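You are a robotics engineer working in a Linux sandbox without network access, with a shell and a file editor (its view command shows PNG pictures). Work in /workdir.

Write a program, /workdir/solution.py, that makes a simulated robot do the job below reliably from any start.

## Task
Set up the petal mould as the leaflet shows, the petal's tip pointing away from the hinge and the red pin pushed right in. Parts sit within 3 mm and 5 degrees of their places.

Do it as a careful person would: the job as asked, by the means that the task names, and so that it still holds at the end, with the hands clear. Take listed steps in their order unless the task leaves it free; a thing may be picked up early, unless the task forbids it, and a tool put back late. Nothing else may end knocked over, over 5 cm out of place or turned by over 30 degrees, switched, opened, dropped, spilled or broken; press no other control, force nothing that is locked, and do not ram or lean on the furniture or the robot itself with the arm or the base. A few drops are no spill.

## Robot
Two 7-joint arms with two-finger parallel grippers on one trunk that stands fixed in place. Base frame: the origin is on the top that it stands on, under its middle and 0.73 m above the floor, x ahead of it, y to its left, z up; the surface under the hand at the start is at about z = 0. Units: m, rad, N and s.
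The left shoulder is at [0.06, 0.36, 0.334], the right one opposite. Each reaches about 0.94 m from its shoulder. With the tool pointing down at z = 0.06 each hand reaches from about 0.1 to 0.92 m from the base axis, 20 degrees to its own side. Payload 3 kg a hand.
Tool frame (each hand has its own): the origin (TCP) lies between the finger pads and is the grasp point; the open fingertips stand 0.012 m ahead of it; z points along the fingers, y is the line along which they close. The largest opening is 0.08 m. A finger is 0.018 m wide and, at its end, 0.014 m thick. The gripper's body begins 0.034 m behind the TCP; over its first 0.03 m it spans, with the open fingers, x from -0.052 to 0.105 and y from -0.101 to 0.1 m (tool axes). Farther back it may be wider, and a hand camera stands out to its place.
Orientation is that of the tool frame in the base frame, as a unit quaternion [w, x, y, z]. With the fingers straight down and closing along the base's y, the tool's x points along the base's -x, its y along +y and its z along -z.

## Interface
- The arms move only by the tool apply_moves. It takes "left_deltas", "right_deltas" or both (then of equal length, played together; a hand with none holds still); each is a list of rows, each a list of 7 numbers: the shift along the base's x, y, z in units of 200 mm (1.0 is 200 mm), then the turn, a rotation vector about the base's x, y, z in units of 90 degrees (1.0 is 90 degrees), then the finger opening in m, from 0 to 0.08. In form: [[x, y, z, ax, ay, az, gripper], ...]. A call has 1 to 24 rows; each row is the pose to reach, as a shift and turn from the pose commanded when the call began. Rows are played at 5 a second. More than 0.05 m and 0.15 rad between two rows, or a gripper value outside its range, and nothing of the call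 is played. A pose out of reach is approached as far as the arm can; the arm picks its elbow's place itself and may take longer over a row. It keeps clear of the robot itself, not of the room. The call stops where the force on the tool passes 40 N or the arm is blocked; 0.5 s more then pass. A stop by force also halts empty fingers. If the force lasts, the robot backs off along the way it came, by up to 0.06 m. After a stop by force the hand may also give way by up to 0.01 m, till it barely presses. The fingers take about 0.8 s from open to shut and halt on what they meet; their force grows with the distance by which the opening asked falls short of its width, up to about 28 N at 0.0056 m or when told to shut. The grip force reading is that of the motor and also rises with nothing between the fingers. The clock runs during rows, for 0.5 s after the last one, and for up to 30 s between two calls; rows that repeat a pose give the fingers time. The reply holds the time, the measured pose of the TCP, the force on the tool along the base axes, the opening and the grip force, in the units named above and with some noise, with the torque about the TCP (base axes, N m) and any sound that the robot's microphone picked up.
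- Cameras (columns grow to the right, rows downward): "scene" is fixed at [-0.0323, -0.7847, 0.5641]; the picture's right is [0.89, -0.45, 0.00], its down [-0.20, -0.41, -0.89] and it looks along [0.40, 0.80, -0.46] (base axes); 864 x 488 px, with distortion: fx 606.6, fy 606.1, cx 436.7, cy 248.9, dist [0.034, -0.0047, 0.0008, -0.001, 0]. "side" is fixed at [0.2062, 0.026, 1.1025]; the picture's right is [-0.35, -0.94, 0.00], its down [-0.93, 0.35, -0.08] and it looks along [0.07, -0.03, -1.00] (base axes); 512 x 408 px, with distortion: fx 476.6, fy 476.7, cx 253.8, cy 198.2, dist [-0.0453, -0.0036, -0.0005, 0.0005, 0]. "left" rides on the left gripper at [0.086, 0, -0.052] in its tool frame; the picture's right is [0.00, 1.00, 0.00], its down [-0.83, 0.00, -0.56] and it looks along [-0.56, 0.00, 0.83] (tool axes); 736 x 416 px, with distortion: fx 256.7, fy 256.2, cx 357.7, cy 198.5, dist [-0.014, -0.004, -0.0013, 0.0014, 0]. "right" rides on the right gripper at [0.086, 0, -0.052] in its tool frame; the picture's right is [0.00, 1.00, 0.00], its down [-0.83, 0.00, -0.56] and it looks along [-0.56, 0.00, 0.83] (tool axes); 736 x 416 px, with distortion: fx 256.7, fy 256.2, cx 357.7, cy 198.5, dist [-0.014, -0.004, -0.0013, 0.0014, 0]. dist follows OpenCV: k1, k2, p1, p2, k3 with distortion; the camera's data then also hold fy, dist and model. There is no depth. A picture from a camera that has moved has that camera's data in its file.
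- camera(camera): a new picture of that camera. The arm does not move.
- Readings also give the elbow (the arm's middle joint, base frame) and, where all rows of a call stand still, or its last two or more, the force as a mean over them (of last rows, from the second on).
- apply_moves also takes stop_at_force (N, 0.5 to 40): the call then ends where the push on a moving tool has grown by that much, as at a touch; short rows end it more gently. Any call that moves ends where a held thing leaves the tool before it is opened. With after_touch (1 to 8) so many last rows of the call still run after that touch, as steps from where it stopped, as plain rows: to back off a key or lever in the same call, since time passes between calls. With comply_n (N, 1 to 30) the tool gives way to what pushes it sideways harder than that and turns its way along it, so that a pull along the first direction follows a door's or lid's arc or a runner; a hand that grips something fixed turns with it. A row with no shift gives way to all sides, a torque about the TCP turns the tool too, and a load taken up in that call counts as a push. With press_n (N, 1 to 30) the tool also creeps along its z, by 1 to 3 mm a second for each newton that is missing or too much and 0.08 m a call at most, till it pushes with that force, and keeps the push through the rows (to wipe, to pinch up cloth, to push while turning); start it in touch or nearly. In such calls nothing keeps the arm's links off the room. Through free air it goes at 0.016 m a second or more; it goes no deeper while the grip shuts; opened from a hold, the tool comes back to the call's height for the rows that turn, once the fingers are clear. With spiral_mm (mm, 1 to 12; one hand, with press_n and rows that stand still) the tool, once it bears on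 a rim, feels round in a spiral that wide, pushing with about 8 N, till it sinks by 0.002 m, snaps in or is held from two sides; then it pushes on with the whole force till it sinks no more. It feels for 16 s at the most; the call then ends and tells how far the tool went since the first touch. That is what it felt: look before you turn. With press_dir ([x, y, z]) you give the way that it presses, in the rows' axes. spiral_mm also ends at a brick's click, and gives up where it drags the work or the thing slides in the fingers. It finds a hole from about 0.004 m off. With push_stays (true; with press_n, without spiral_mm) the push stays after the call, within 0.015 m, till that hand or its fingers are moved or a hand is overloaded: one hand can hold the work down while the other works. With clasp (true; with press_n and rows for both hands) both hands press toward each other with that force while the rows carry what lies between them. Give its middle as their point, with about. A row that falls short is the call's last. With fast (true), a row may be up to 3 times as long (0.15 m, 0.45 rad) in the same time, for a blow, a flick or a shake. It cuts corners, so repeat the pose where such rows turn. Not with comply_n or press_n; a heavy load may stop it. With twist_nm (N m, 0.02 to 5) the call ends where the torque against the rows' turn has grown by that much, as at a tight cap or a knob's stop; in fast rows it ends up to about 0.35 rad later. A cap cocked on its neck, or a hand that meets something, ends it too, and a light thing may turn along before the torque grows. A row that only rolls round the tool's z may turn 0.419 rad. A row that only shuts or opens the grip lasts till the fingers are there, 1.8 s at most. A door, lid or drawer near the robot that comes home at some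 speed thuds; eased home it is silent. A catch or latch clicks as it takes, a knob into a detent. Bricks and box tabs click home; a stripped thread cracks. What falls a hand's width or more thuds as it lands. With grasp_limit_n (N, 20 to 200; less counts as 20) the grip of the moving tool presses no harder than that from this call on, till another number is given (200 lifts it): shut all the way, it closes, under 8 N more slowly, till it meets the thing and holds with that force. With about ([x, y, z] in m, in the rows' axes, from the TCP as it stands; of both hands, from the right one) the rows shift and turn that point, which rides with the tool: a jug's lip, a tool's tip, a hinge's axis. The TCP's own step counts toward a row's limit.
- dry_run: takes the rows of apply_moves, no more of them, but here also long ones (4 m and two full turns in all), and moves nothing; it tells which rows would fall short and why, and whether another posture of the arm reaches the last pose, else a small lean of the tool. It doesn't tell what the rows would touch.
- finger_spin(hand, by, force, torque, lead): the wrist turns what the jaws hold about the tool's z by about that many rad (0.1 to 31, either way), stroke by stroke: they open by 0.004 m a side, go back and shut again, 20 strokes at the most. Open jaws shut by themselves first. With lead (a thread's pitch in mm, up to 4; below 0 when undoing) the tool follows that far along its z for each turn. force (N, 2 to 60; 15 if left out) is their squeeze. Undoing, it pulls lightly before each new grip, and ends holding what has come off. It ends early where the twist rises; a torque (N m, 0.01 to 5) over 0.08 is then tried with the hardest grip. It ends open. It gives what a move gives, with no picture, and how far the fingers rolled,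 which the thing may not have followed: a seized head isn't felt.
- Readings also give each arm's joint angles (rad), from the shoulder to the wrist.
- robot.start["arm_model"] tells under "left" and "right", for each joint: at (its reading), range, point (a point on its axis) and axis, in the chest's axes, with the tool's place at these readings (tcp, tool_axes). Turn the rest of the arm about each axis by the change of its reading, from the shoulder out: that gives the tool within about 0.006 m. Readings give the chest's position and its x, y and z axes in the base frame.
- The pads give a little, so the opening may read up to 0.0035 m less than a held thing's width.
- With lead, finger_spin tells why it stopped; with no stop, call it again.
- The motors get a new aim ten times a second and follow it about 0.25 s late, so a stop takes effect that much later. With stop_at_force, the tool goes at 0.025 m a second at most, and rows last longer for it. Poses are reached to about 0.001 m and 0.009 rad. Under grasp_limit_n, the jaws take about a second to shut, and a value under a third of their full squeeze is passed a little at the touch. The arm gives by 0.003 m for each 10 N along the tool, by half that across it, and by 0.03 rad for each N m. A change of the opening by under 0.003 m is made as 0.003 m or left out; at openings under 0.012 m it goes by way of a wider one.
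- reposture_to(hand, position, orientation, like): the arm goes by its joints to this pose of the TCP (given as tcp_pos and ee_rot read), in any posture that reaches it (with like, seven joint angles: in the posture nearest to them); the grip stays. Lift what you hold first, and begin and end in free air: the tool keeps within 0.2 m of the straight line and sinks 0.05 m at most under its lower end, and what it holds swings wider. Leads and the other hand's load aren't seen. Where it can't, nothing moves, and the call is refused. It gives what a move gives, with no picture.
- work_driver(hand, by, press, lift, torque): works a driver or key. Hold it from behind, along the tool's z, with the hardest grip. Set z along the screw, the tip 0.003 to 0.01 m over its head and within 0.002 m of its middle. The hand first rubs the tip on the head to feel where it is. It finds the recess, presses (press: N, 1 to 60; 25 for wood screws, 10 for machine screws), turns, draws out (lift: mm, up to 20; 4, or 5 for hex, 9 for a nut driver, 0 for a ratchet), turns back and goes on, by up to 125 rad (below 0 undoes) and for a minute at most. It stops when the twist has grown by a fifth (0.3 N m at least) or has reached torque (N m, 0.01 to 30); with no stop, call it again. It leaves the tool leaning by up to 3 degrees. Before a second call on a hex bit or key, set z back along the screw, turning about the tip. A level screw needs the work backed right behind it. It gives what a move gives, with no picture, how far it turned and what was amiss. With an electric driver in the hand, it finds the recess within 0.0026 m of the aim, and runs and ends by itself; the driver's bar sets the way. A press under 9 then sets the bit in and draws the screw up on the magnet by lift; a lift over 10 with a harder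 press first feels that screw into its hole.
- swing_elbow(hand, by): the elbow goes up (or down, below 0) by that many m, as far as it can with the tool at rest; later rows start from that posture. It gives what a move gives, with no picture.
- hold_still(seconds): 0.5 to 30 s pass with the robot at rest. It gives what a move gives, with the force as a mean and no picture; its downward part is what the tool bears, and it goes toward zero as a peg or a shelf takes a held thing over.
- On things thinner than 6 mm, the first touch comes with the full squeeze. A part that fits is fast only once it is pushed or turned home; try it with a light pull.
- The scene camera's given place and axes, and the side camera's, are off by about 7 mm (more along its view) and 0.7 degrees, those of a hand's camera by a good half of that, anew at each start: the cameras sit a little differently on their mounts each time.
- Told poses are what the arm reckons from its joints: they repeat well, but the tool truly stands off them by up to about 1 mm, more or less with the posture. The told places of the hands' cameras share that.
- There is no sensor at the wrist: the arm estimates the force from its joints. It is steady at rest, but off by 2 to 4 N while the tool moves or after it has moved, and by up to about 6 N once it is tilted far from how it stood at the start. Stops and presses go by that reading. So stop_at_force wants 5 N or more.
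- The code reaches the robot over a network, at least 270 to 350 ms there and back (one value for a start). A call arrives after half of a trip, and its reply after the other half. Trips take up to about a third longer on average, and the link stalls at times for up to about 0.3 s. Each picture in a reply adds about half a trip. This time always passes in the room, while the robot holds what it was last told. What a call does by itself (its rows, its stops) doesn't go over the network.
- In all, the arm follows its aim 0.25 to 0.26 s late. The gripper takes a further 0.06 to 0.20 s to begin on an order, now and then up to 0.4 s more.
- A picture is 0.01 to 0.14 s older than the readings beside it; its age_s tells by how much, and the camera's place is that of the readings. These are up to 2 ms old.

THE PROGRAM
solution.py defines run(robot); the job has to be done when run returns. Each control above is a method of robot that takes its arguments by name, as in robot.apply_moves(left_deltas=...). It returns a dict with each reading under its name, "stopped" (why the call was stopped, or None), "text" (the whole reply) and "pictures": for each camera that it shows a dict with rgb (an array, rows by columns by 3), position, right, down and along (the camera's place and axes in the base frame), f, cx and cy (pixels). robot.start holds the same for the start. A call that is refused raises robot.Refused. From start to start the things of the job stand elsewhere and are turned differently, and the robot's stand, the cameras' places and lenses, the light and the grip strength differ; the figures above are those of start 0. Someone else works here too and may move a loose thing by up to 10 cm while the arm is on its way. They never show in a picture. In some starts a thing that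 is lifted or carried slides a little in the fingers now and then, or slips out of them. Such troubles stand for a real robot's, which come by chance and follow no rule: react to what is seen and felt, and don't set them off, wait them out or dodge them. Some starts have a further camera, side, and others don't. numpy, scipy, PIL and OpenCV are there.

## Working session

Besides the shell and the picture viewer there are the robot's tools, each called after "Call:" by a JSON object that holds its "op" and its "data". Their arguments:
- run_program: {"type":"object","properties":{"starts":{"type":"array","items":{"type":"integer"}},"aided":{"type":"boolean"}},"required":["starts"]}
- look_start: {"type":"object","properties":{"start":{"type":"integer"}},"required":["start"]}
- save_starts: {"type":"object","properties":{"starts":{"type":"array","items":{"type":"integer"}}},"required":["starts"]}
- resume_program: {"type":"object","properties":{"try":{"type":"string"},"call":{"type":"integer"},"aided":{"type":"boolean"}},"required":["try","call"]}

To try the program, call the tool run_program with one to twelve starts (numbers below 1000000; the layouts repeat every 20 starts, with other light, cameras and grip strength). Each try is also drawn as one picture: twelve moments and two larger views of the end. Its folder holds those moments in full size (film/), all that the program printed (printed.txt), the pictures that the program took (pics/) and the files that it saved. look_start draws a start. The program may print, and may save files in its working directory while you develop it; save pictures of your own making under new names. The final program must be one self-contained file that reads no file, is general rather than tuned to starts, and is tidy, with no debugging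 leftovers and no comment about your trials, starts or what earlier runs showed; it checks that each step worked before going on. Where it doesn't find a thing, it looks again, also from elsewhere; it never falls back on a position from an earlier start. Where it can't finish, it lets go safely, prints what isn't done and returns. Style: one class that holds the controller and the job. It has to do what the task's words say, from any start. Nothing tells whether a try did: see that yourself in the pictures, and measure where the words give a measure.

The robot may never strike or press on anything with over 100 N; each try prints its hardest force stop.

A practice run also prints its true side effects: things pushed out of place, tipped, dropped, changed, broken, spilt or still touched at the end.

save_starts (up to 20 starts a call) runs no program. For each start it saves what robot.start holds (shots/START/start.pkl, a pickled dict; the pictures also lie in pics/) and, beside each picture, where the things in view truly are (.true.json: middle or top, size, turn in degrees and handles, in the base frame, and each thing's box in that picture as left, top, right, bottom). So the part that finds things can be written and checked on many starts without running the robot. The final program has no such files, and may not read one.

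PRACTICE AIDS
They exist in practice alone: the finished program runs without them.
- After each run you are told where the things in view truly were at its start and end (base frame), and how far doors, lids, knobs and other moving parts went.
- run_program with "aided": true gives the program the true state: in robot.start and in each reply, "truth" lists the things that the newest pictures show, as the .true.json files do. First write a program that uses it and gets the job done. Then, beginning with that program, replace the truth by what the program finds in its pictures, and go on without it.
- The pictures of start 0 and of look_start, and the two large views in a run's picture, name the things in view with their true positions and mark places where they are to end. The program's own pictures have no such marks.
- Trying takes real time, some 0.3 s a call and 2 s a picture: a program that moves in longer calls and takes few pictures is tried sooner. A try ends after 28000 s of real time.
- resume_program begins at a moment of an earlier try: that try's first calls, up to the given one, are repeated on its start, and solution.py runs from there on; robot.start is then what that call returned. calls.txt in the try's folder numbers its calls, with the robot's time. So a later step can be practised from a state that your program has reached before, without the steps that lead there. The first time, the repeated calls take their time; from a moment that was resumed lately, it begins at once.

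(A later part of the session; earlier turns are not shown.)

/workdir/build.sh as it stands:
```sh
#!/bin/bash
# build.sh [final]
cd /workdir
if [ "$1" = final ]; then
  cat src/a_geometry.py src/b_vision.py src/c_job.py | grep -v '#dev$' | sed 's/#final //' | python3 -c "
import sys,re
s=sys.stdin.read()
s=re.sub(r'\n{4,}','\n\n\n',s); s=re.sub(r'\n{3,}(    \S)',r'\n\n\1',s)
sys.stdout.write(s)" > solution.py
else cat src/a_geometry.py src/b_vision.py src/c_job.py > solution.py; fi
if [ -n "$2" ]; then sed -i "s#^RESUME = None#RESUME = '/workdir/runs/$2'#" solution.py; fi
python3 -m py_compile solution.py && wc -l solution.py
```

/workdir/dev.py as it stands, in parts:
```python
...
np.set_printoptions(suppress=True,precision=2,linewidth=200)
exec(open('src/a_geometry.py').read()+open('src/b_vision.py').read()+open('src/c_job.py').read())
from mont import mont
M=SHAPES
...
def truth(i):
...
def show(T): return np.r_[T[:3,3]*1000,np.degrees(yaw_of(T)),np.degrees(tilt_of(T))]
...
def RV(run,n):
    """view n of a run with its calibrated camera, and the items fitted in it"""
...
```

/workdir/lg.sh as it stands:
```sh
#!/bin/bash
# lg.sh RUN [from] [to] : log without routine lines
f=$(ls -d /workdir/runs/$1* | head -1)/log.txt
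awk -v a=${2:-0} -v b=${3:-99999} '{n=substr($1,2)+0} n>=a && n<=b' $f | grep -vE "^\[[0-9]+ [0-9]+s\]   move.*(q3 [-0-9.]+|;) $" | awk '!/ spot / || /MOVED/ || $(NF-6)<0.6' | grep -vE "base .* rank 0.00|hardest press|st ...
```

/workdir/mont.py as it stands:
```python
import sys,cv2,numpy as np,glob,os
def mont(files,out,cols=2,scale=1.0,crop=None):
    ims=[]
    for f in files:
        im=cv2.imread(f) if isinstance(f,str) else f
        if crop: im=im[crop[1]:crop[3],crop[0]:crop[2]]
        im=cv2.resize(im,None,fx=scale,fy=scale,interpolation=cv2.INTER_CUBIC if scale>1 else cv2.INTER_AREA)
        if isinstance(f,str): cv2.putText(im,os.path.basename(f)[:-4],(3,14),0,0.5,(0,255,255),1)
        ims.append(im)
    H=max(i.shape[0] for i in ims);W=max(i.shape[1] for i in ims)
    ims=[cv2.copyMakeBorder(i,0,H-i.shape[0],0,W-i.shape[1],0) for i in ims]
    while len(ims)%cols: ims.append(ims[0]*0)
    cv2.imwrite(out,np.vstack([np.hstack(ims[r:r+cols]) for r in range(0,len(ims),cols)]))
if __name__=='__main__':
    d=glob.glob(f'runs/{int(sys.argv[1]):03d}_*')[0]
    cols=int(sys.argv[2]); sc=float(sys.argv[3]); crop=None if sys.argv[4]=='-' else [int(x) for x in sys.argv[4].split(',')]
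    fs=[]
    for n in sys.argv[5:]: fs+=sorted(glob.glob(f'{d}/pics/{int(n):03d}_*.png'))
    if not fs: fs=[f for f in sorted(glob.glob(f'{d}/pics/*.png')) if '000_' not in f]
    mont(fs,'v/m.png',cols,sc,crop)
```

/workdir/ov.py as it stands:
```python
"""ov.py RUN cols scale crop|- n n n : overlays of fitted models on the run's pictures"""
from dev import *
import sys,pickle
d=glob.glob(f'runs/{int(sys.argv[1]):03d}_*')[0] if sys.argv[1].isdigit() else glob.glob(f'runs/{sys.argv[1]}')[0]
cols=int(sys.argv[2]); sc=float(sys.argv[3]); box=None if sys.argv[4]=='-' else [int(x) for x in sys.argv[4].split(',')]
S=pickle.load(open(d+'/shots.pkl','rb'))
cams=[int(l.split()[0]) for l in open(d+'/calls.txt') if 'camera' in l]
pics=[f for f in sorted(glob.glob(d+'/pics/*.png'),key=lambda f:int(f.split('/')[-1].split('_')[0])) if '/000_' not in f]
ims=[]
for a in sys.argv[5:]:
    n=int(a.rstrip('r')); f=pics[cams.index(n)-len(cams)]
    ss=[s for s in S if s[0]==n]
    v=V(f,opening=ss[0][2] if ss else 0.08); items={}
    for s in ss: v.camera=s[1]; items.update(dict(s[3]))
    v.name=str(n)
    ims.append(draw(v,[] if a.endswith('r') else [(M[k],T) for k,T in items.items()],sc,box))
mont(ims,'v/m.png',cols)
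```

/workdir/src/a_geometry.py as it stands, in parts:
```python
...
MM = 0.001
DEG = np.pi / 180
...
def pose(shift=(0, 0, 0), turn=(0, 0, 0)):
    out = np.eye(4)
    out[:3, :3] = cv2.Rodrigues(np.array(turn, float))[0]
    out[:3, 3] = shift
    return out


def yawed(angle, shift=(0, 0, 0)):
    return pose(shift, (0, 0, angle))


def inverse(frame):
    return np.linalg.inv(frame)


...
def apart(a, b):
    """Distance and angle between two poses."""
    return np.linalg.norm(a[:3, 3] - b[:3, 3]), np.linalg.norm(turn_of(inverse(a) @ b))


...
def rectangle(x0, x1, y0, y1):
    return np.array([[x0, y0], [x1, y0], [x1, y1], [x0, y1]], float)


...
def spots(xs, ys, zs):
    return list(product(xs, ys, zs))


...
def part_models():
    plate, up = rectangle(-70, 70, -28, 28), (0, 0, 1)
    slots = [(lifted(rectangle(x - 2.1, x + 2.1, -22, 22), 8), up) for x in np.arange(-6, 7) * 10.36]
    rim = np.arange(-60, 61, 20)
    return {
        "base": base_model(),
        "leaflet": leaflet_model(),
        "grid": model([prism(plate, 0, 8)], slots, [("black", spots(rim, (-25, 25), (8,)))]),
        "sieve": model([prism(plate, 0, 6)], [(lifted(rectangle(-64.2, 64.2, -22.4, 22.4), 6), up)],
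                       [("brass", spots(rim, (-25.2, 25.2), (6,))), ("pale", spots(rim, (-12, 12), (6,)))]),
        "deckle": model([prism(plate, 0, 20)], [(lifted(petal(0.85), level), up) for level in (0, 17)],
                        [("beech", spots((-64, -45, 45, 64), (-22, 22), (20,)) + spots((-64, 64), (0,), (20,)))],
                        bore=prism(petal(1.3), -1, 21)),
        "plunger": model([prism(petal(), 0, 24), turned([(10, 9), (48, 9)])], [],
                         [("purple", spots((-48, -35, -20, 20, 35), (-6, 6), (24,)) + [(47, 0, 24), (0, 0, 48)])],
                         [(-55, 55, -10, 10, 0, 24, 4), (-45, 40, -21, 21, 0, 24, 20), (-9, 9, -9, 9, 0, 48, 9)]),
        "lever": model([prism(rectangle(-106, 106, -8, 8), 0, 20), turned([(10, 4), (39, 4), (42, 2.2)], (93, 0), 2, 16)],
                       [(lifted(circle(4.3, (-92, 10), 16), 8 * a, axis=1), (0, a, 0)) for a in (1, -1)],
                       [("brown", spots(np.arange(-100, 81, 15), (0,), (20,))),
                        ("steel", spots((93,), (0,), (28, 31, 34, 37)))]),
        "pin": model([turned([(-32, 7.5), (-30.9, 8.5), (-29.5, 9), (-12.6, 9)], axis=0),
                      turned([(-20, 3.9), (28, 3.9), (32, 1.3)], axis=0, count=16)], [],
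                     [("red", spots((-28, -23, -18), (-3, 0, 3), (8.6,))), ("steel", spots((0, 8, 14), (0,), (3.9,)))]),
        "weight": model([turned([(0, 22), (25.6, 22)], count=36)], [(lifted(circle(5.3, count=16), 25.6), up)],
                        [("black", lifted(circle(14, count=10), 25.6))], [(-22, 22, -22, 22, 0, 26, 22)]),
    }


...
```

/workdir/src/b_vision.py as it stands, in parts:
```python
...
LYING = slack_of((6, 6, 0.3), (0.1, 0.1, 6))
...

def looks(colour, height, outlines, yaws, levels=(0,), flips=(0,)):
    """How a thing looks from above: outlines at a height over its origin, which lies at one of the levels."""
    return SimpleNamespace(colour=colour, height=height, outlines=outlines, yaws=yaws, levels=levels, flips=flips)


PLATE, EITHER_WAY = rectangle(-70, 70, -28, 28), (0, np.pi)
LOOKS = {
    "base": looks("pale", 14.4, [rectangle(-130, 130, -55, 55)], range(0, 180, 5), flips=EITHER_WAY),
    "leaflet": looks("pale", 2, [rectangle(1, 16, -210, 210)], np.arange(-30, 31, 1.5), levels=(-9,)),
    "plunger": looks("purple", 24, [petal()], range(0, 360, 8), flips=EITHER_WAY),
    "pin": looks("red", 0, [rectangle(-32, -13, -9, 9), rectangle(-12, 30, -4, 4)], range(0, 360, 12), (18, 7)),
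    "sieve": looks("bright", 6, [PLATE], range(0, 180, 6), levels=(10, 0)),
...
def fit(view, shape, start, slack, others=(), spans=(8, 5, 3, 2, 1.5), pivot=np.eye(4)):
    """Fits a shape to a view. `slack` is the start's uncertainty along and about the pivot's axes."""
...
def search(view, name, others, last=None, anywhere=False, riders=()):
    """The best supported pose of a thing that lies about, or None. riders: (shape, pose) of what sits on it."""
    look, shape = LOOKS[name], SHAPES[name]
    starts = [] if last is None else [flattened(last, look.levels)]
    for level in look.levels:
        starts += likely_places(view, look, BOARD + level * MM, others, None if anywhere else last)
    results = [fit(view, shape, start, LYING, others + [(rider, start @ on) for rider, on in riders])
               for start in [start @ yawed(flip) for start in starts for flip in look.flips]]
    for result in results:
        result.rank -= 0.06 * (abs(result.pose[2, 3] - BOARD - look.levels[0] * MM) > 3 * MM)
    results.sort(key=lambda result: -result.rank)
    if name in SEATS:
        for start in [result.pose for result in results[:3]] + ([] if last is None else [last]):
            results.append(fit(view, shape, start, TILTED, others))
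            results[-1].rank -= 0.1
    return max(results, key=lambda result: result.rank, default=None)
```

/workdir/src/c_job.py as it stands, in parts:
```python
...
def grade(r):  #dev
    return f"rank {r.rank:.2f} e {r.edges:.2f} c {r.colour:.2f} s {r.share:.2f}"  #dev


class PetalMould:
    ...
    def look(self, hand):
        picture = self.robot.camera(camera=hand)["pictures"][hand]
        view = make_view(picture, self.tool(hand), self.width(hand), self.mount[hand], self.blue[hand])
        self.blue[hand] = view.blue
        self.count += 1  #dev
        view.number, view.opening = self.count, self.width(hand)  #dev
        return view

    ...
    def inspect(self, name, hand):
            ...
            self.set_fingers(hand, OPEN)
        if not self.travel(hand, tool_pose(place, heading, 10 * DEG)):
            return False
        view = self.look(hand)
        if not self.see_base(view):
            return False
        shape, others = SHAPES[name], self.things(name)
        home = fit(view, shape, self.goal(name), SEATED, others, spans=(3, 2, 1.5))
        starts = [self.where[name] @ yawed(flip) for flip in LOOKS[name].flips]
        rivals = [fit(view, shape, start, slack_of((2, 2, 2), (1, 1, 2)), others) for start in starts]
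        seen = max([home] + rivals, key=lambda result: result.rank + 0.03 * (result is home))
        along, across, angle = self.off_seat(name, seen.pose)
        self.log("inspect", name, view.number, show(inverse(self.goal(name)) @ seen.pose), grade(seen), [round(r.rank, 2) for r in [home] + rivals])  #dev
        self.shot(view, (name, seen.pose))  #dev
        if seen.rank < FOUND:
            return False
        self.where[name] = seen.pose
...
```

```bash
cd /workdir; ./lg.sh 014 | cut -c1-150 | head -70
```

```text
191 state saved
191 way pin right [-25.5,0,4,180,0,0] 0.034 2.36
194 spot pin 194 [441.7,-118.1,16,0,0,9.6] r 0.40 e 0.51 c 0.92 s 0.97 MOVED
197 move right 5 [416.9,-121.8,21.4,179.2,15.5,0] err [0.3,0.6,1.4,-0.1,0,0.2] F [0.5,-0.5,0.4] w 0.0336 STOP row 5  force on the tool changed by as m
198 check [-0.8,0.4,0.7,0,0.1,-0.1] r 0.09 e 0.26 c 0.35 s 0.96
202 squared right [-0.2,0.4,0,0,-0.1,-0.2] q3 0.028 -> -0.222 
205 spot pin 205 [452.2,-122,27,0,0,-0.8] r 0.73 e 0.73 c 1.00 s 0.98 MOVED
205 state saved
205 way pin right [-25.5,0,4,180,0,0] 0.034 3.27
212 check [-0.2,0.4,0.4,0,-0.1,-0.2] r 0.24 e 0.73 c 0.33 s 0.97
218 held slid [0.8,1,-0.4,0,0.8,-0.1] r 0.18 e 0.78 c 0.25 s 0.67 0
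218 base [275.3,-16.6,9.1,0,0,-90.2] r 0.57 e 0.77 c 1.00 s 0.30
220 held slid [0,0.1,-0.1,0,0.6,0] r 0.18 e 0.78 c 0.25 s 0.68 0
220 base [275,-16.6,8.9,0,0,-90.2] r 0.53 e 0.82 c 1.00 s 0.18
220 off [-8.1,-0.2,0.4,0.1,-1,-0.4]
223 base [275.7,-16.3,9.1,0,0,-90.1] r 0.52 e 0.66 c 0.99 s 0.40
223 short [0.4 0.3 0.4]
228 base [275.6,-16.7,9.4,0,0,-90.2] r 0.65 e 0.80 c 1.00 s 0.45
228 inspect pin 228 [-0.9,-0.5,0,0,0,-0.1] r 0.66 e 0.76 c 1.00 s 0.56 [(0.66),(0.67)]
231 base [275.3,-16.2,9.3,0,0,-90.2] r 0.65 e 0.81 c 1.00 s 0.42
234 base [275.5,-16.2,9.3,0,0,-90.2] r 0.53 e 0.78 c 1.00 s 0.21
236 pinched 0.0538 27.7
237 base [275.3,-16.1,9.4,0,0,-90.2] r 0.52 e 0.78 c 1.00 s 0.20
242 base [275.7,-16.2,9.4,0,0,-90.2] r 0.65 e 0.81 c 1.00 s 0.43
242 inspect pin 242 [-0.3,-0.1,-0.9,0,0.1,0.4] r 0.76 e 0.90 c 1.00 s 0.51 [(0.71),(0.76)]
245 state saved
245 way weight left [0,0,16,180,0,0] 0.06 4.0
252 check [-1.4,0.4,0.8,0,0.1,0] r 0.00 e 0.12 c 0.00 s 1.00
259 spot weight 258 [461.7,65.9,9,0,0,0] r 0.94 e 0.94 c 1.00 s 1.00 MOVED
259 state saved
259 way weight left [0,0,16,23.5,178.5,0] 0.06 4.0
265 check [0.8,-0.1,0.1,-0.1,-0.5,0] r 0.78 e 0.78 c 1.00 s 1.00
270 held slid [0.1,1.2,-0.2,0.2,1.2,0] r 0.66 e 0.75 c 0.99 s 0.60 0
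270 base [274.1,-15.6,8.9,0,0,-90.1] r 0.67 e 0.92 c 0.96 s 0.33
272 held slid [0.3,-0.2,-0.3,0,0,0] r 0.44 e 0.80 c 0.63 s 0.60 0
272 base [274.5,-15.9,9.1,0,0,-90.1] r 0.72 e 0.91 c 1.00 s 0.39
272 lever 272 [0.3,-0.5,0.3,0,-0.1,0] r 0.45 e 0.82 c 0.75 s 0.29
272 off [-0.2,-0.1,7.5,0.1,0.1,-0.2]
275 held slid [-0.1,0.4,0,0,-0.3,0] r 0.52 e 0.81 c 0.73 s 0.61 0
275 base [274.5,-15.9,9.3,0,0,-90.1] r 0.71 e 0.92 c 1.00 s 0.36
275 short [-0.4  0.3  0.3]
281 base [274.4,-15.8,9.3,0,0,-90.1] r 0.67 e 0.91 c 1.00 s 0.29
281 inspect weight 281 [0.1,-0.1,-1,-0.3,0.3,-135.2] r 0.87 e 0.88 c 1.00 s 0.94 [(0.81),(0.87)]
283 squared left [0.2,0,0.1,0,-0.1,-0.1] q3 -0.023 -> -0.237 
```

```bash
cd /workdir; python3 ov.py 014 3 1.6 190,100,540,416 194 194r 212r 218 220 220r
```

```text
(no output)
```

View /workdir/v/m.png

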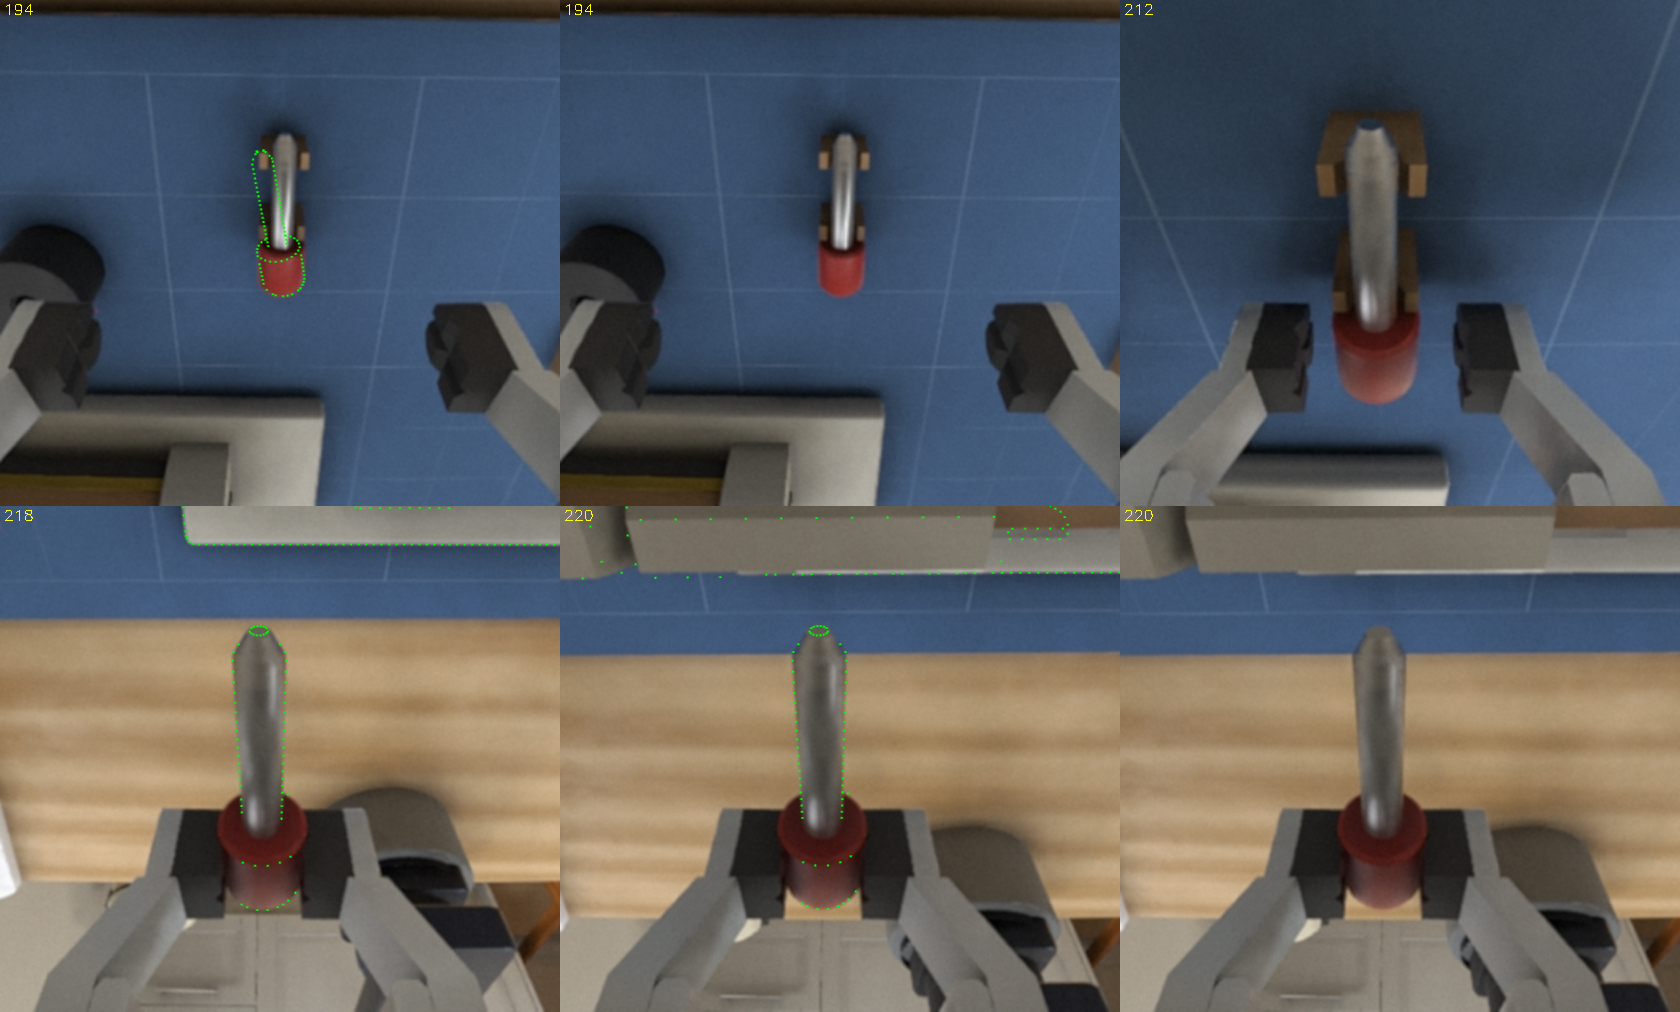

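```bash
cd /workdir; cat > t_pin.py <<'E'
from dev import *
import sys
def paints(kind):
    if kind==0: return M['pin'].paint
    return [("red", np.array(spots((-26, -21, -16), (-5.5, 5.5), (1.,)))*MM), ("steel", np.array(spots((0, 8, 14), (0,), (0,)))*MM)]
P0=paints(0);P1=paints(1)
for run,n in (('014*',194),('014*',191),('014*',205),('014*',212),('014*',218),('014*',228),('013_start23',191),('013_start28',24),('013_start22',24),('013_start22',23),('013_start20',24),('013_start20',23)):
    try: v,it=RV(run,n)
    except Exception as e: print(run,n,e); continue
    st=23 if run.startswith('014') else int(run.split('start')[1]); T=truth(st)
    true=it['pin'] if n in(218,228) else T['pin']
    out=[]
    for P in (P0,P1):
        M['pin'].paint=P
        r=fit(v,M['pin'],true,LYING,[]); out.append(grade(r))
    s=search(v,'pin',[(M[a],T[a]) for a in T if a!='pin'],None,True)
    print(run,n,show(r.pose)[:4],out,'|',s and (show(s.pose),round(float(s.rank),2)))
E
python3 t_pin.py
```

```text
014* 194 [ 452.35 -121.43   27.      0.09] ['rank 0.60 e 0.61 c 1.00 s 0.97', 'rank 0.60 e 0.61 c 1.00 s 0.97'] | (array([ 441.39, -126.07,   15.98,   -9.44,    0.  ]), 0.37)
014* 191 [ 456.2  -120.74   27.01   -0.89] ['rank 0.70 e 0.71 c 1.00 s 0.98', 'rank 0.70 e 0.71 c 1.00 s 0.98'] | (array([ 456.26, -120.75,   27.01,   -0.99,    0.  ]), 0.71)
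014* 205 [ 452.09 -122.     26.98   -0.73] ['rank 0.72 e 0.73 c 1.00 s 0.98', 'rank 0.72 e 0.73 c 1.00 s 0.98'] | (array([ 452.14, -121.99,   26.98,   -0.78,    0.  ]), 0.73)
014* 212 [ 452.26 -121.2    27.22   -0.15] ['rank 0.24 e 0.73 c 0.33 s 0.97', 'rank 0.56 e 0.73 c 0.78 s 0.97'] | (array([ 453.9 , -121.16,   26.77,   -0.24,    0.02]), 0.57)
014* 218 [212.05  82.45 132.72  -0.08] ['rank 0.18 e 0.80 c 0.25 s 0.67', 'rank 0.72 e 0.80 c 1.00 s 0.67'] | None
014* 228 [270.18  82.51 101.25  -0.34] ['rank 0.39 e 0.48 c 0.82 s 0.96', 'rank 0.32 e 0.48 c 0.67 s 0.96'] | (array([221.99, 105.7 ,  27.  , -99.44,   0.  ]), 0.32)
013_start23 191 [ 452.26 -121.39   26.99   -0.12] ['rank 0.89 e 0.90 c 1.00 s 0.96', 'rank 0.89 e 0.90 c 1.00 s 0.96'] | (array([ 452.21, -123.7 ,   26.94,   -5.76,    0.  ]), 0.57)
013_start28 24 [451.08 -69.78  26.99  -0.9 ] ['rank 0.70 e 0.70 c 1.00 s 0.98', 'rank 0.70 e 0.70 c 1.00 s 0.98'] | (array([451.22, -69.83,  26.98,  -1.03,   0.  ]), 0.7)
013_start22 24 [451.96 -69.76  26.99  -0.55] ['rank 0.72 e 0.73 c 1.00 s 0.98', 'rank 0.72 e 0.73 c 1.00 s 0.98'] | (array([452.01, -69.75,  26.98,  -0.61,   0.  ]), 0.72)
013_start22 23 [451.97 -69.29  26.98  -0.54] ['rank 0.53 e 0.71 c 0.75 s 0.98', 'rank 0.71 e 0.71 c 1.00 s 0.98'] | (array([452.02, -69.39,  26.96,  -0.62,   0.  ]), 0.71)
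013_start20 24 [453.34 -69.83  27.    -0.92] ['rank 0.75 e 0.75 c 1.00 s 0.98', 'rank 0.75 e 0.75 c 1.00 s 0.98'] | (array([453.34, -69.8 ,  26.99,  -0.72,   0.  ]), 0.74)
013_start20 23 [453.17 -70.57  26.99  -0.86] ['rank 0.61 e 0.72 c 0.85 s 0.98', 'rank 0.72 e 0.72 c 1.00 s 0.98'] | (array([453.2 , -70.6 ,  26.98,  -0.94,   0.  ]), 0.71)
```

```bash
cd /workdir; python3 - <<'E'
p='src/a_geometry.py'; s=open(p).read()
def rep(a,b,n=1):
    global s
    assert s.count(a)==n,(a,s.count(a))
    s=s.replace(a,b)
rep('''[("red", spots((-28, -23, -18), (-3, 0, 3), (8.6,))), ("steel", spots((0, 8, 14), (0,), (3.9,)))]''','''[("red", spots((-26, -22, -18), (-5, 5), (2,))), ("steel", spots((0, 8, 14), (0,), (0,)))]''')
open(p,'w').write(s)
p='src/b_vision.py'; s=open(p).read()
rep('''def looks(colour, height, outlines, yaws, levels=(0,), flips=(0,)):
    """How a thing looks from above: outlines at a height over its origin, which lies at one of the levels."""
    return SimpleNamespace(colour=colour, height=height, outlines=outlines, yaws=yaws, levels=levels, flips=flips)
''','''def looks(colour, height, outlines, yaws, levels=(0,), doubts=(0,), pivot=0):
    """How a thing looks from above: outlines at a height over its origin, which lies at one of the levels.

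    doubts: turns about the pivot, a place on its X axis, that the outlines hardly tell apart.
    """
    about = pose((pivot * MM, 0, 0))
    return SimpleNamespace(colour=colour, height=height, outlines=outlines, yaws=yaws, levels=levels,
                           doubts=[about @ yawed(doubt * DEG) @ inverse(about) for doubt in doubts])
''')
rep("rectangle(-70, 70, -28, 28), (0, np.pi)","rectangle(-70, 70, -28, 28), (0, 180)")
s=s.replace("flips=EITHER_WAY","doubts=EITHER_WAY")
rep('''[rectangle(-32, -13, -9, 9), rectangle(-12, 30, -4, 4)], range(0, 360, 12), (18, 7)),''','''[rectangle(-32, -13, -9, 9), rectangle(-12, 30, -4, 4)], range(0, 360, 5),
                 levels=(18, 7), doubts=(0, 6, -6), pivot=-22),''')
rep("for start in [start @ yawed(flip) for start in starts for flip in look.flips]]","for start in [start @ doubt for start in starts for doubt in look.doubts]]")
open(p,'w').write(s)
p='src/c_job.py'; s=open(p).read()
rep("[self.where[name] @ yawed(flip) for flip in LOOKS[name].flips]","[self.where[name] @ doubt for doubt in LOOKS[name].doubts]")
open(p,'w').write(s)
E
sed -i 's/for P in (P0,P1)/for P in (P0,)/' t_pin.py; python3 t_pin.py
```

```text
014* 194 [ 452.35 -121.43   27.      0.09] ['rank 0.60 e 0.61 c 1.00 s 0.97'] | (array([ 452.33, -121.42,   26.99,    0.08,    0.  ]), 0.61)
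014* 191 [ 456.2  -120.74   27.01   -0.89] ['rank 0.70 e 0.71 c 1.00 s 0.98'] | (array([ 456.13, -120.64,   27.  ,   -0.26,    0.  ]), 0.71)
014* 205 [ 452.09 -122.     26.98   -0.73] ['rank 0.72 e 0.73 c 1.00 s 0.98'] | (array([ 452.14, -122.01,   26.98,   -0.82,    0.  ]), 0.73)
014* 212 [ 452.26 -121.2    27.22   -0.15] ['rank 0.56 e 0.73 c 0.78 s 0.97'] | (array([ 452.28, -121.2 ,   27.23,   -0.13,    0.01]), 0.56)
014* 218 [212.05  82.45 132.72  -0.08] ['rank 0.67 e 0.80 c 0.93 s 0.67'] | None
014* 228 [270.18  82.51 101.25  -0.34] ['rank 0.32 e 0.48 c 0.67 s 0.96'] | (array([226.46, 105.56,  27.  , -90.36,   0.  ]), 0.51)
013_start23 191 [ 452.26 -121.39   26.99   -0.12] ['rank 0.89 e 0.90 c 1.00 s 0.96'] | (array([ 452.26, -121.4 ,   26.99,   -0.12,    0.01]), 0.89)
013_start28 24 [451.08 -69.78  26.99  -0.9 ] ['rank 0.70 e 0.70 c 1.00 s 0.98'] | (array([451.18, -69.84,  26.99,  -1.18,   0.  ]), 0.71)
013_start22 24 [451.96 -69.76  26.99  -0.55] ['rank 0.72 e 0.73 c 1.00 s 0.98'] | (array([451.99, -69.75,  26.99,  -0.66,   0.  ]), 0.71)
013_start22 23 [451.97 -69.29  26.98  -0.54] ['rank 0.71 e 0.71 c 1.00 s 0.98'] | (array([452.02, -69.39,  26.96,  -0.62,   0.  ]), 0.71)
013_start20 24 [453.34 -69.83  27.    -0.92] ['rank 0.75 e 0.75 c 1.00 s 0.98'] | (array([453.26, -69.77,  26.99,  -0.9 ,   0.  ]), 0.74)
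013_start20 23 [453.17 -70.57  26.99  -0.86] ['rank 0.72 e 0.72 c 1.00 s 0.98'] | (array([453.2 , -70.6 ,  26.98,  -0.94,   0.  ]), 0.71)
```

```bash
cd /workdir; ./build.sh
```

```text
1361 solution.py
```

Call:
{"op": "run_program", "data": {"starts": [41,44,45,46,50,52,53,55]}}

```text
start 41: the program ran to its end; ended at 583 s after 273 calls; force stops 0; side effects: none; picture: runs/015_start41/film.png
truly, at the start (base frame, m): drain grid middle [0.365, 0.32, 0.023], turned -90.0 degrees; wire sieve plate middle [0.365, -0.26, 0.022], turned -90.0 degrees; petal deckle middle [0.489, 0.36, 0.019], turned 126.0 degrees; petal plunger middle [0.434, 0.101, 0.033], turned 167.0 degrees; press lever middle [0.527, -0.269, 0.03], turned 179.0 degrees; hinge pin middle [0.452, -0.07, 0.027], turned -90.0 degrees; iron weight middle [0.485, 0.226, 0.022], turned 119.0 degrees; petal mould leaflet middle [0.625, 0.03, 0.133], turned -90.0 degrees; blue craft board middle [0.35, 0.03, 0.014], turned -90.0 degrees
truly, at the end (base frame, m): drain grid middle [0.275, 0.031, 0.033], turned -90.0 degrees; wire sieve plate middle [0.275, 0.03, 0.04], turned -90.0 degrees; petal deckle middle [0.274, 0.031, 0.053], turned -90.0 degrees; petal plunger middle [0.275, 0.031, 0.067], turned -90.0 degrees; press lever middle [0.275, 0.043, 0.112], turned -90.0 degrees; hinge pin middle [0.27, 0.135, 0.102], turned -90.0 degrees; iron weight middle [0.275, -0.05, 0.123], turned -26.0 degrees; mould base middle [0.275, 0.035, 0.063], turned -90.0 degrees; blue craft board middle [0.35, 0.03, 0.014], turned -90.0 degrees; petal mould leaflet middle [0.625, 0.03, 0.133], turned -90.0 degrees

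start 44: the program ran to its end; ended at 412 s after 207 calls; force stops 0; side effects: none; picture: runs/015_start44/film.png
truly, at the start (base frame, m): drain grid middle [0.365, 0.32, 0.023], turned -90.0 degrees; wire sieve plate middle [0.365, -0.26, 0.022], turned -90.0 degrees; petal deckle middle [0.469, 0.322, 0.019], turned 100.0 degrees; petal plunger middle [0.424, 0.127, 0.033], turned -64.0 degrees; press lever middle [0.447, -0.333, 0.03], turned 106.0 degrees; hinge pin middle [0.452, -0.07, 0.027], turned -90.0 degrees; iron weight middle [0.389, -0.128, 0.022], turned -14.0 degrees; petal mould leaflet middle [0.625, 0.03, 0.133], turned -90.0 degrees; blue craft board middle [0.35, 0.03, 0.014], turned -90.0 degrees; mould base middle [0.275, 0.035, 0.063], turned -90.0 degrees
truly, at the end (base frame, m): drain grid middle [0.274, 0.031, 0.033], turned -90.0 degrees; wire sieve plate middle [0.275, 0.03, 0.04], turned -90.0 degrees; petal deckle middle [0.275, 0.031, 0.053], turned -90.0 degrees; petal plunger middle [0.275, 0.03, 0.067], turned -91.0 degrees; press lever middle [0.275, 0.043, 0.112], turned -90.0 degrees; hinge pin middle [0.27, 0.135, 0.102], turned -90.0 degrees; iron weight middle [0.275, -0.05, 0.123], turned -105.0 degrees; mould base middle [0.275, 0.035, 0.063], turned -90.0 degrees; blue craft board middle [0.35, 0.03, 0.014], turned -90.0 degrees; petal mould leaflet middle [0.625, 0.03, 0.133], turned -90.0 degrees

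start 45: the program ran to its end; ended at 707 s after 361 calls; force stops 0; side effects: none; picture: runs/015_start45/film.png
truly, at the start (base frame, m): drain grid middle [0.365, 0.32, 0.023], turned -90.0 degrees; wire sieve plate middle [0.365, -0.26, 0.022], turned -90.0 degrees; petal deckle middle [0.478, 0.338, 0.019], turned 46.0 degrees; petal plunger middle [0.413, 0.148, 0.033], turned -117.0 degrees; press lever middle [0.48, -0.205, 0.03], turned 76.0 degrees; hinge pin middle [0.452, -0.07, 0.027], turned -90.0 degrees; iron weight middle [0.416, -0.01, 0.022], turned -99.0 degrees; petal mould leaflet middle [0.625, 0.03, 0.133], turned -90.0 degrees; blue craft board middle [0.35, 0.03, 0.014], turned -90.0 degrees
truly, at the end (base frame, m): drain grid middle [0.276, 0.031, 0.033], turned 90.0 degrees; wire sieve plate middle [0.276, 0.03, 0.04], turned -90.0 degrees; petal deckle middle [0.276, 0.031, 0.053], turned -90.0 degrees; petal plunger middle [0.276, 0.031, 0.067], turned -91.0 degrees; press lever middle [0.275, 0.043, 0.112], turned -90.0 degrees; hinge pin middle [0.272, 0.135, 0.102], turned -90.0 degrees; iron weight middle [0.275, -0.05, 0.123], turned -145.0 degrees; mould base middle [0.276, 0.035, 0.063], turned -90.0 degrees; blue craft board middle [0.35, 0.03, 0.014], turned -90.0 degrees; petal mould leaflet middle [0.625, 0.03, 0.133], turned -90.0 degrees

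start 46: the program ran to its end; ended at 487 s after 227 calls; force stops 0; side effects: none; picture: runs/015_start46/film.png
truly, at the start (base frame, m): drain grid middle [0.365, 0.32, 0.023], turned -90.0 degrees; wire sieve plate middle [0.365, -0.26, 0.022], turned -90.0 degrees; petal deckle middle [0.523, 0.318, 0.019], turned -11.0 degrees; petal plunger middle [0.453, 0.046, 0.033], turned 103.0 degrees; press lever middle [0.447, -0.329, 0.03], turned 93.0 degrees; hinge pin middle [0.452, -0.07, 0.027], turned -90.0 degrees; iron weight middle [0.372, 0.157, 0.022], turned -169.0 degrees; petal mould leaflet middle [0.635, 0.05, 0.133], turned -89.0 degrees; blue craft board middle [0.35, 0.03, 0.014], turned -90.0 degrees; mould base middle [0.275, 0.035, 0.063], turned -90.0 degrees
truly, at the end (base frame, m): drain grid middle [0.275, 0.03, 0.033], turned -90.0 degrees; wire sieve plate middle [0.275, 0.03, 0.04], turned -90.0 degrees; petal deckle middle [0.274, 0.03, 0.053], turned -90.0 degrees; petal plunger middle [0.274, 0.03, 0.067], turned -89.0 degrees; press lever middle [0.275, 0.043, 0.112], turned -90.0 degrees; hinge pin middle [0.27, 0.135, 0.102], turned -90.0 degrees; iron weight middle [0.274, -0.05, 0.123], turned 116.0 degrees; mould base middle [0.275, 0.035, 0.063], turned -90.0 degrees; blue craft board middle [0.35, 0.03, 0.014], turned -90.0 degrees; petal mould leaflet middle [0.635, 0.05, 0.133], turned -89.0 degrees

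start 50: the program ran to its end; ended at 503 s after 236 calls; force stops 0; side effects: none; picture: runs/015_start50/film.png
truly, at the start (base frame, m): drain grid middle [0.365, 0.32, 0.023], turned -90.0 degrees; wire sieve plate middle [0.365, -0.26, 0.022], turned -90.0 degrees; petal deckle middle [0.484, 0.333, 0.019], turned 143.0 degrees; petal plunger middle [0.446, 0.16, 0.033], turned -170.0 degrees; press lever middle [0.465, -0.247, 0.03], turned -90.0 degrees; hinge pin middle [0.452, -0.07, 0.027], turned -90.0 degrees; iron weight middle [0.38, 0.038, 0.022], turned 165.0 degrees; petal mould leaflet middle [0.625, 0.03, 0.133], turned -90.0 degrees; mould base middle [0.275, 0.035, 0.063], turned -90.0 degrees; blue craft board middle [0.35, 0.03, 0.014], turned -90.0 degrees
truly, at the end (base frame, m): drain grid middle [0.275, 0.031, 0.033], turned -90.0 degrees; wire sieve plate middle [0.275, 0.03, 0.04], turned -90.0 degrees; petal deckle middle [0.275, 0.031, 0.053], turned -90.0 degrees; petal plunger middle [0.275, 0.03, 0.067], turned -90.0 degrees; press lever middle [0.274, 0.042, 0.112], turned -90.0 degrees; hinge pin middle [0.269, 0.135, 0.102], turned -89.0 degrees; iron weight middle [0.275, -0.051, 0.123], turned 98.0 degrees; mould base middle [0.275, 0.035, 0.063], turned -90.0 degrees; blue craft board middle [0.35, 0.03, 0.014], turned -90.0 degrees; petal mould leaflet middle [0.625, 0.03, 0.133], turned -90.0 degrees

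start 52: the program ran to its end; ended at 301 s after 96 calls; force stops 9, the hardest at 40 N; side effects: none; picture: runs/015_start52/film.png
truly, at the start (base frame, m): drain grid middle [0.365, 0.32, 0.023], turned -90.0 degrees; wire sieve plate middle [0.365, -0.26, 0.022], turned -90.0 degrees; petal deckle middle [0.477, 0.332, 0.019], turned -124.0 degrees; petal plunger middle [0.411, 0.088, 0.033], turned -157.0 degrees; press lever middle [0.443, -0.2, 0.03], turned 87.0 degrees; hinge pin middle [0.452, -0.07, 0.027], turned -90.0 degrees; iron weight middle [0.406, -0.015, 0.022], turned 144.0 degrees; petal mould leaflet middle [0.625, 0.03, 0.133], turned -90.0 degrees; blue craft board middle [0.35, 0.03, 0.014], turned -90.0 degrees; mould base middle [0.275, 0.035, 0.063], turned -90.0 degrees
truly, at the end (base frame, m): drain grid middle [0.313, 0.193, 0.021], turned 165.0 degrees; wire sieve plate middle [0.365, -0.26, 0.022], turned -90.0 degrees; petal deckle middle [0.477, 0.332, 0.019], turned -125.0 degrees; petal plunger middle [0.411, 0.088, 0.033], turned -157.0 degrees; press lever middle [0.443, -0.2, 0.03], turned 87.0 degrees; hinge pin middle [0.452, -0.07, 0.027], turned -90.0 degrees; iron weight middle [0.406, -0.015, 0.022], turned 144.0 degrees; mould base middle [0.275, 0.035, 0.063], turned -90.0 degrees; blue craft board middle [0.35, 0.03, 0.014], turned -90.0 degrees; petal mould leaflet middle [0.625, 0.03, 0.133], turned -90.0 degrees
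Stopped: the grid could not be put in. Not in place: grid, sieve, deckle, plunger, lever, pin, weight

start 53: the program ran to its end; ended at 503 s after 241 calls; force stops 0; side effects: none; picture: runs/015_start53/film.png
truly, at the start (base frame, m): drain grid middle [0.365, 0.32, 0.023], turned -90.0 degrees; wire sieve plate middle [0.365, -0.26, 0.022], turned -90.0 degrees; petal deckle middle [0.494, 0.335, 0.019], turned -96.0 degrees; petal plunger middle [0.408, 0.082, 0.033], turned -51.0 degrees; press lever middle [0.437, -0.345, 0.03], turned 78.0 degrees; hinge pin middle [0.452, -0.07, 0.027], turned -90.0 degrees; iron weight middle [0.394, -0.023, 0.022], turned -180.0 degrees; petal mould leaflet middle [0.631, 0.028, 0.133], turned -90.0 degrees; blue craft board middle [0.35, 0.03, 0.014], turned -90.0 degrees; mould base middle [0.275, 0.035, 0.063], turned -90.0 degrees
truly, at the end (base frame, m): drain grid middle [0.277, 0.031, 0.033], turned -91.0 degrees; wire sieve plate middle [0.277, 0.031, 0.04], turned -91.0 degrees; petal deckle middle [0.277, 0.031, 0.053], turned -91.0 degrees; petal plunger middle [0.277, 0.031, 0.067], turned -92.0 degrees; press lever middle [0.277, 0.044, 0.112], turned -91.0 degrees; hinge pin middle [0.274, 0.135, 0.102], turned -91.0 degrees; iron weight middle [0.275, -0.05, 0.123], turned 134.0 degrees; mould base middle [0.277, 0.036, 0.063], turned -91.0 degrees; blue craft board middle [0.35, 0.03, 0.014], turned -90.0 degrees; petal mould leaflet middle [0.631, 0.028, 0.133], turned -90.0 degrees

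start 55: the program ran to its end; ended at 435 s after 210 calls; force stops 0; side effects: none; picture: runs/015_start55/film.png
truly, at the start (base frame, m): drain grid middle [0.365, 0.32, 0.023], turned -90.0 degrees; wire sieve plate middle [0.365, -0.26, 0.022], turned -90.0 degrees; petal deckle middle [0.474, 0.379, 0.019], turned -120.0 degrees; petal plunger middle [0.397, 0.116, 0.033], turned 132.0 degrees; press lever middle [0.465, -0.247, 0.03], turned -90.0 degrees; hinge pin middle [0.452, -0.07, 0.027], turned -90.0 degrees; iron weight middle [0.403, 0.007, 0.022], turned 81.0 degrees; petal mould leaflet middle [0.634, 0.0, 0.133], turned -91.0 degrees; blue craft board middle [0.35, 0.03, 0.014], turned -90.0 degrees; mould base middle [0.275, 0.035, 0.063], turned -90.0 degrees
truly, at the end (base frame, m): drain grid middle [0.275, 0.031, 0.033], turned -90.0 degrees; wire sieve plate middle [0.275, 0.03, 0.04], turned -90.0 degrees; petal deckle middle [0.275, 0.031, 0.053], turned -90.0 degrees; petal plunger middle [0.275, 0.03, 0.067], turned -90.0 degrees; press lever middle [0.275, 0.043, 0.112], turned -90.0 degrees; hinge pin middle [0.271, 0.135, 0.102], turned -89.0 degrees; iron weight middle [0.275, -0.05, 0.123], turned 21.0 degrees; mould base middle [0.275, 0.035, 0.063], turned -90.0 degrees; blue craft board middle [0.35, 0.03, 0.014], turned -90.0 degrees; petal mould leaflet middle [0.634, 0.0, 0.133], turned -91.0 degrees
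```

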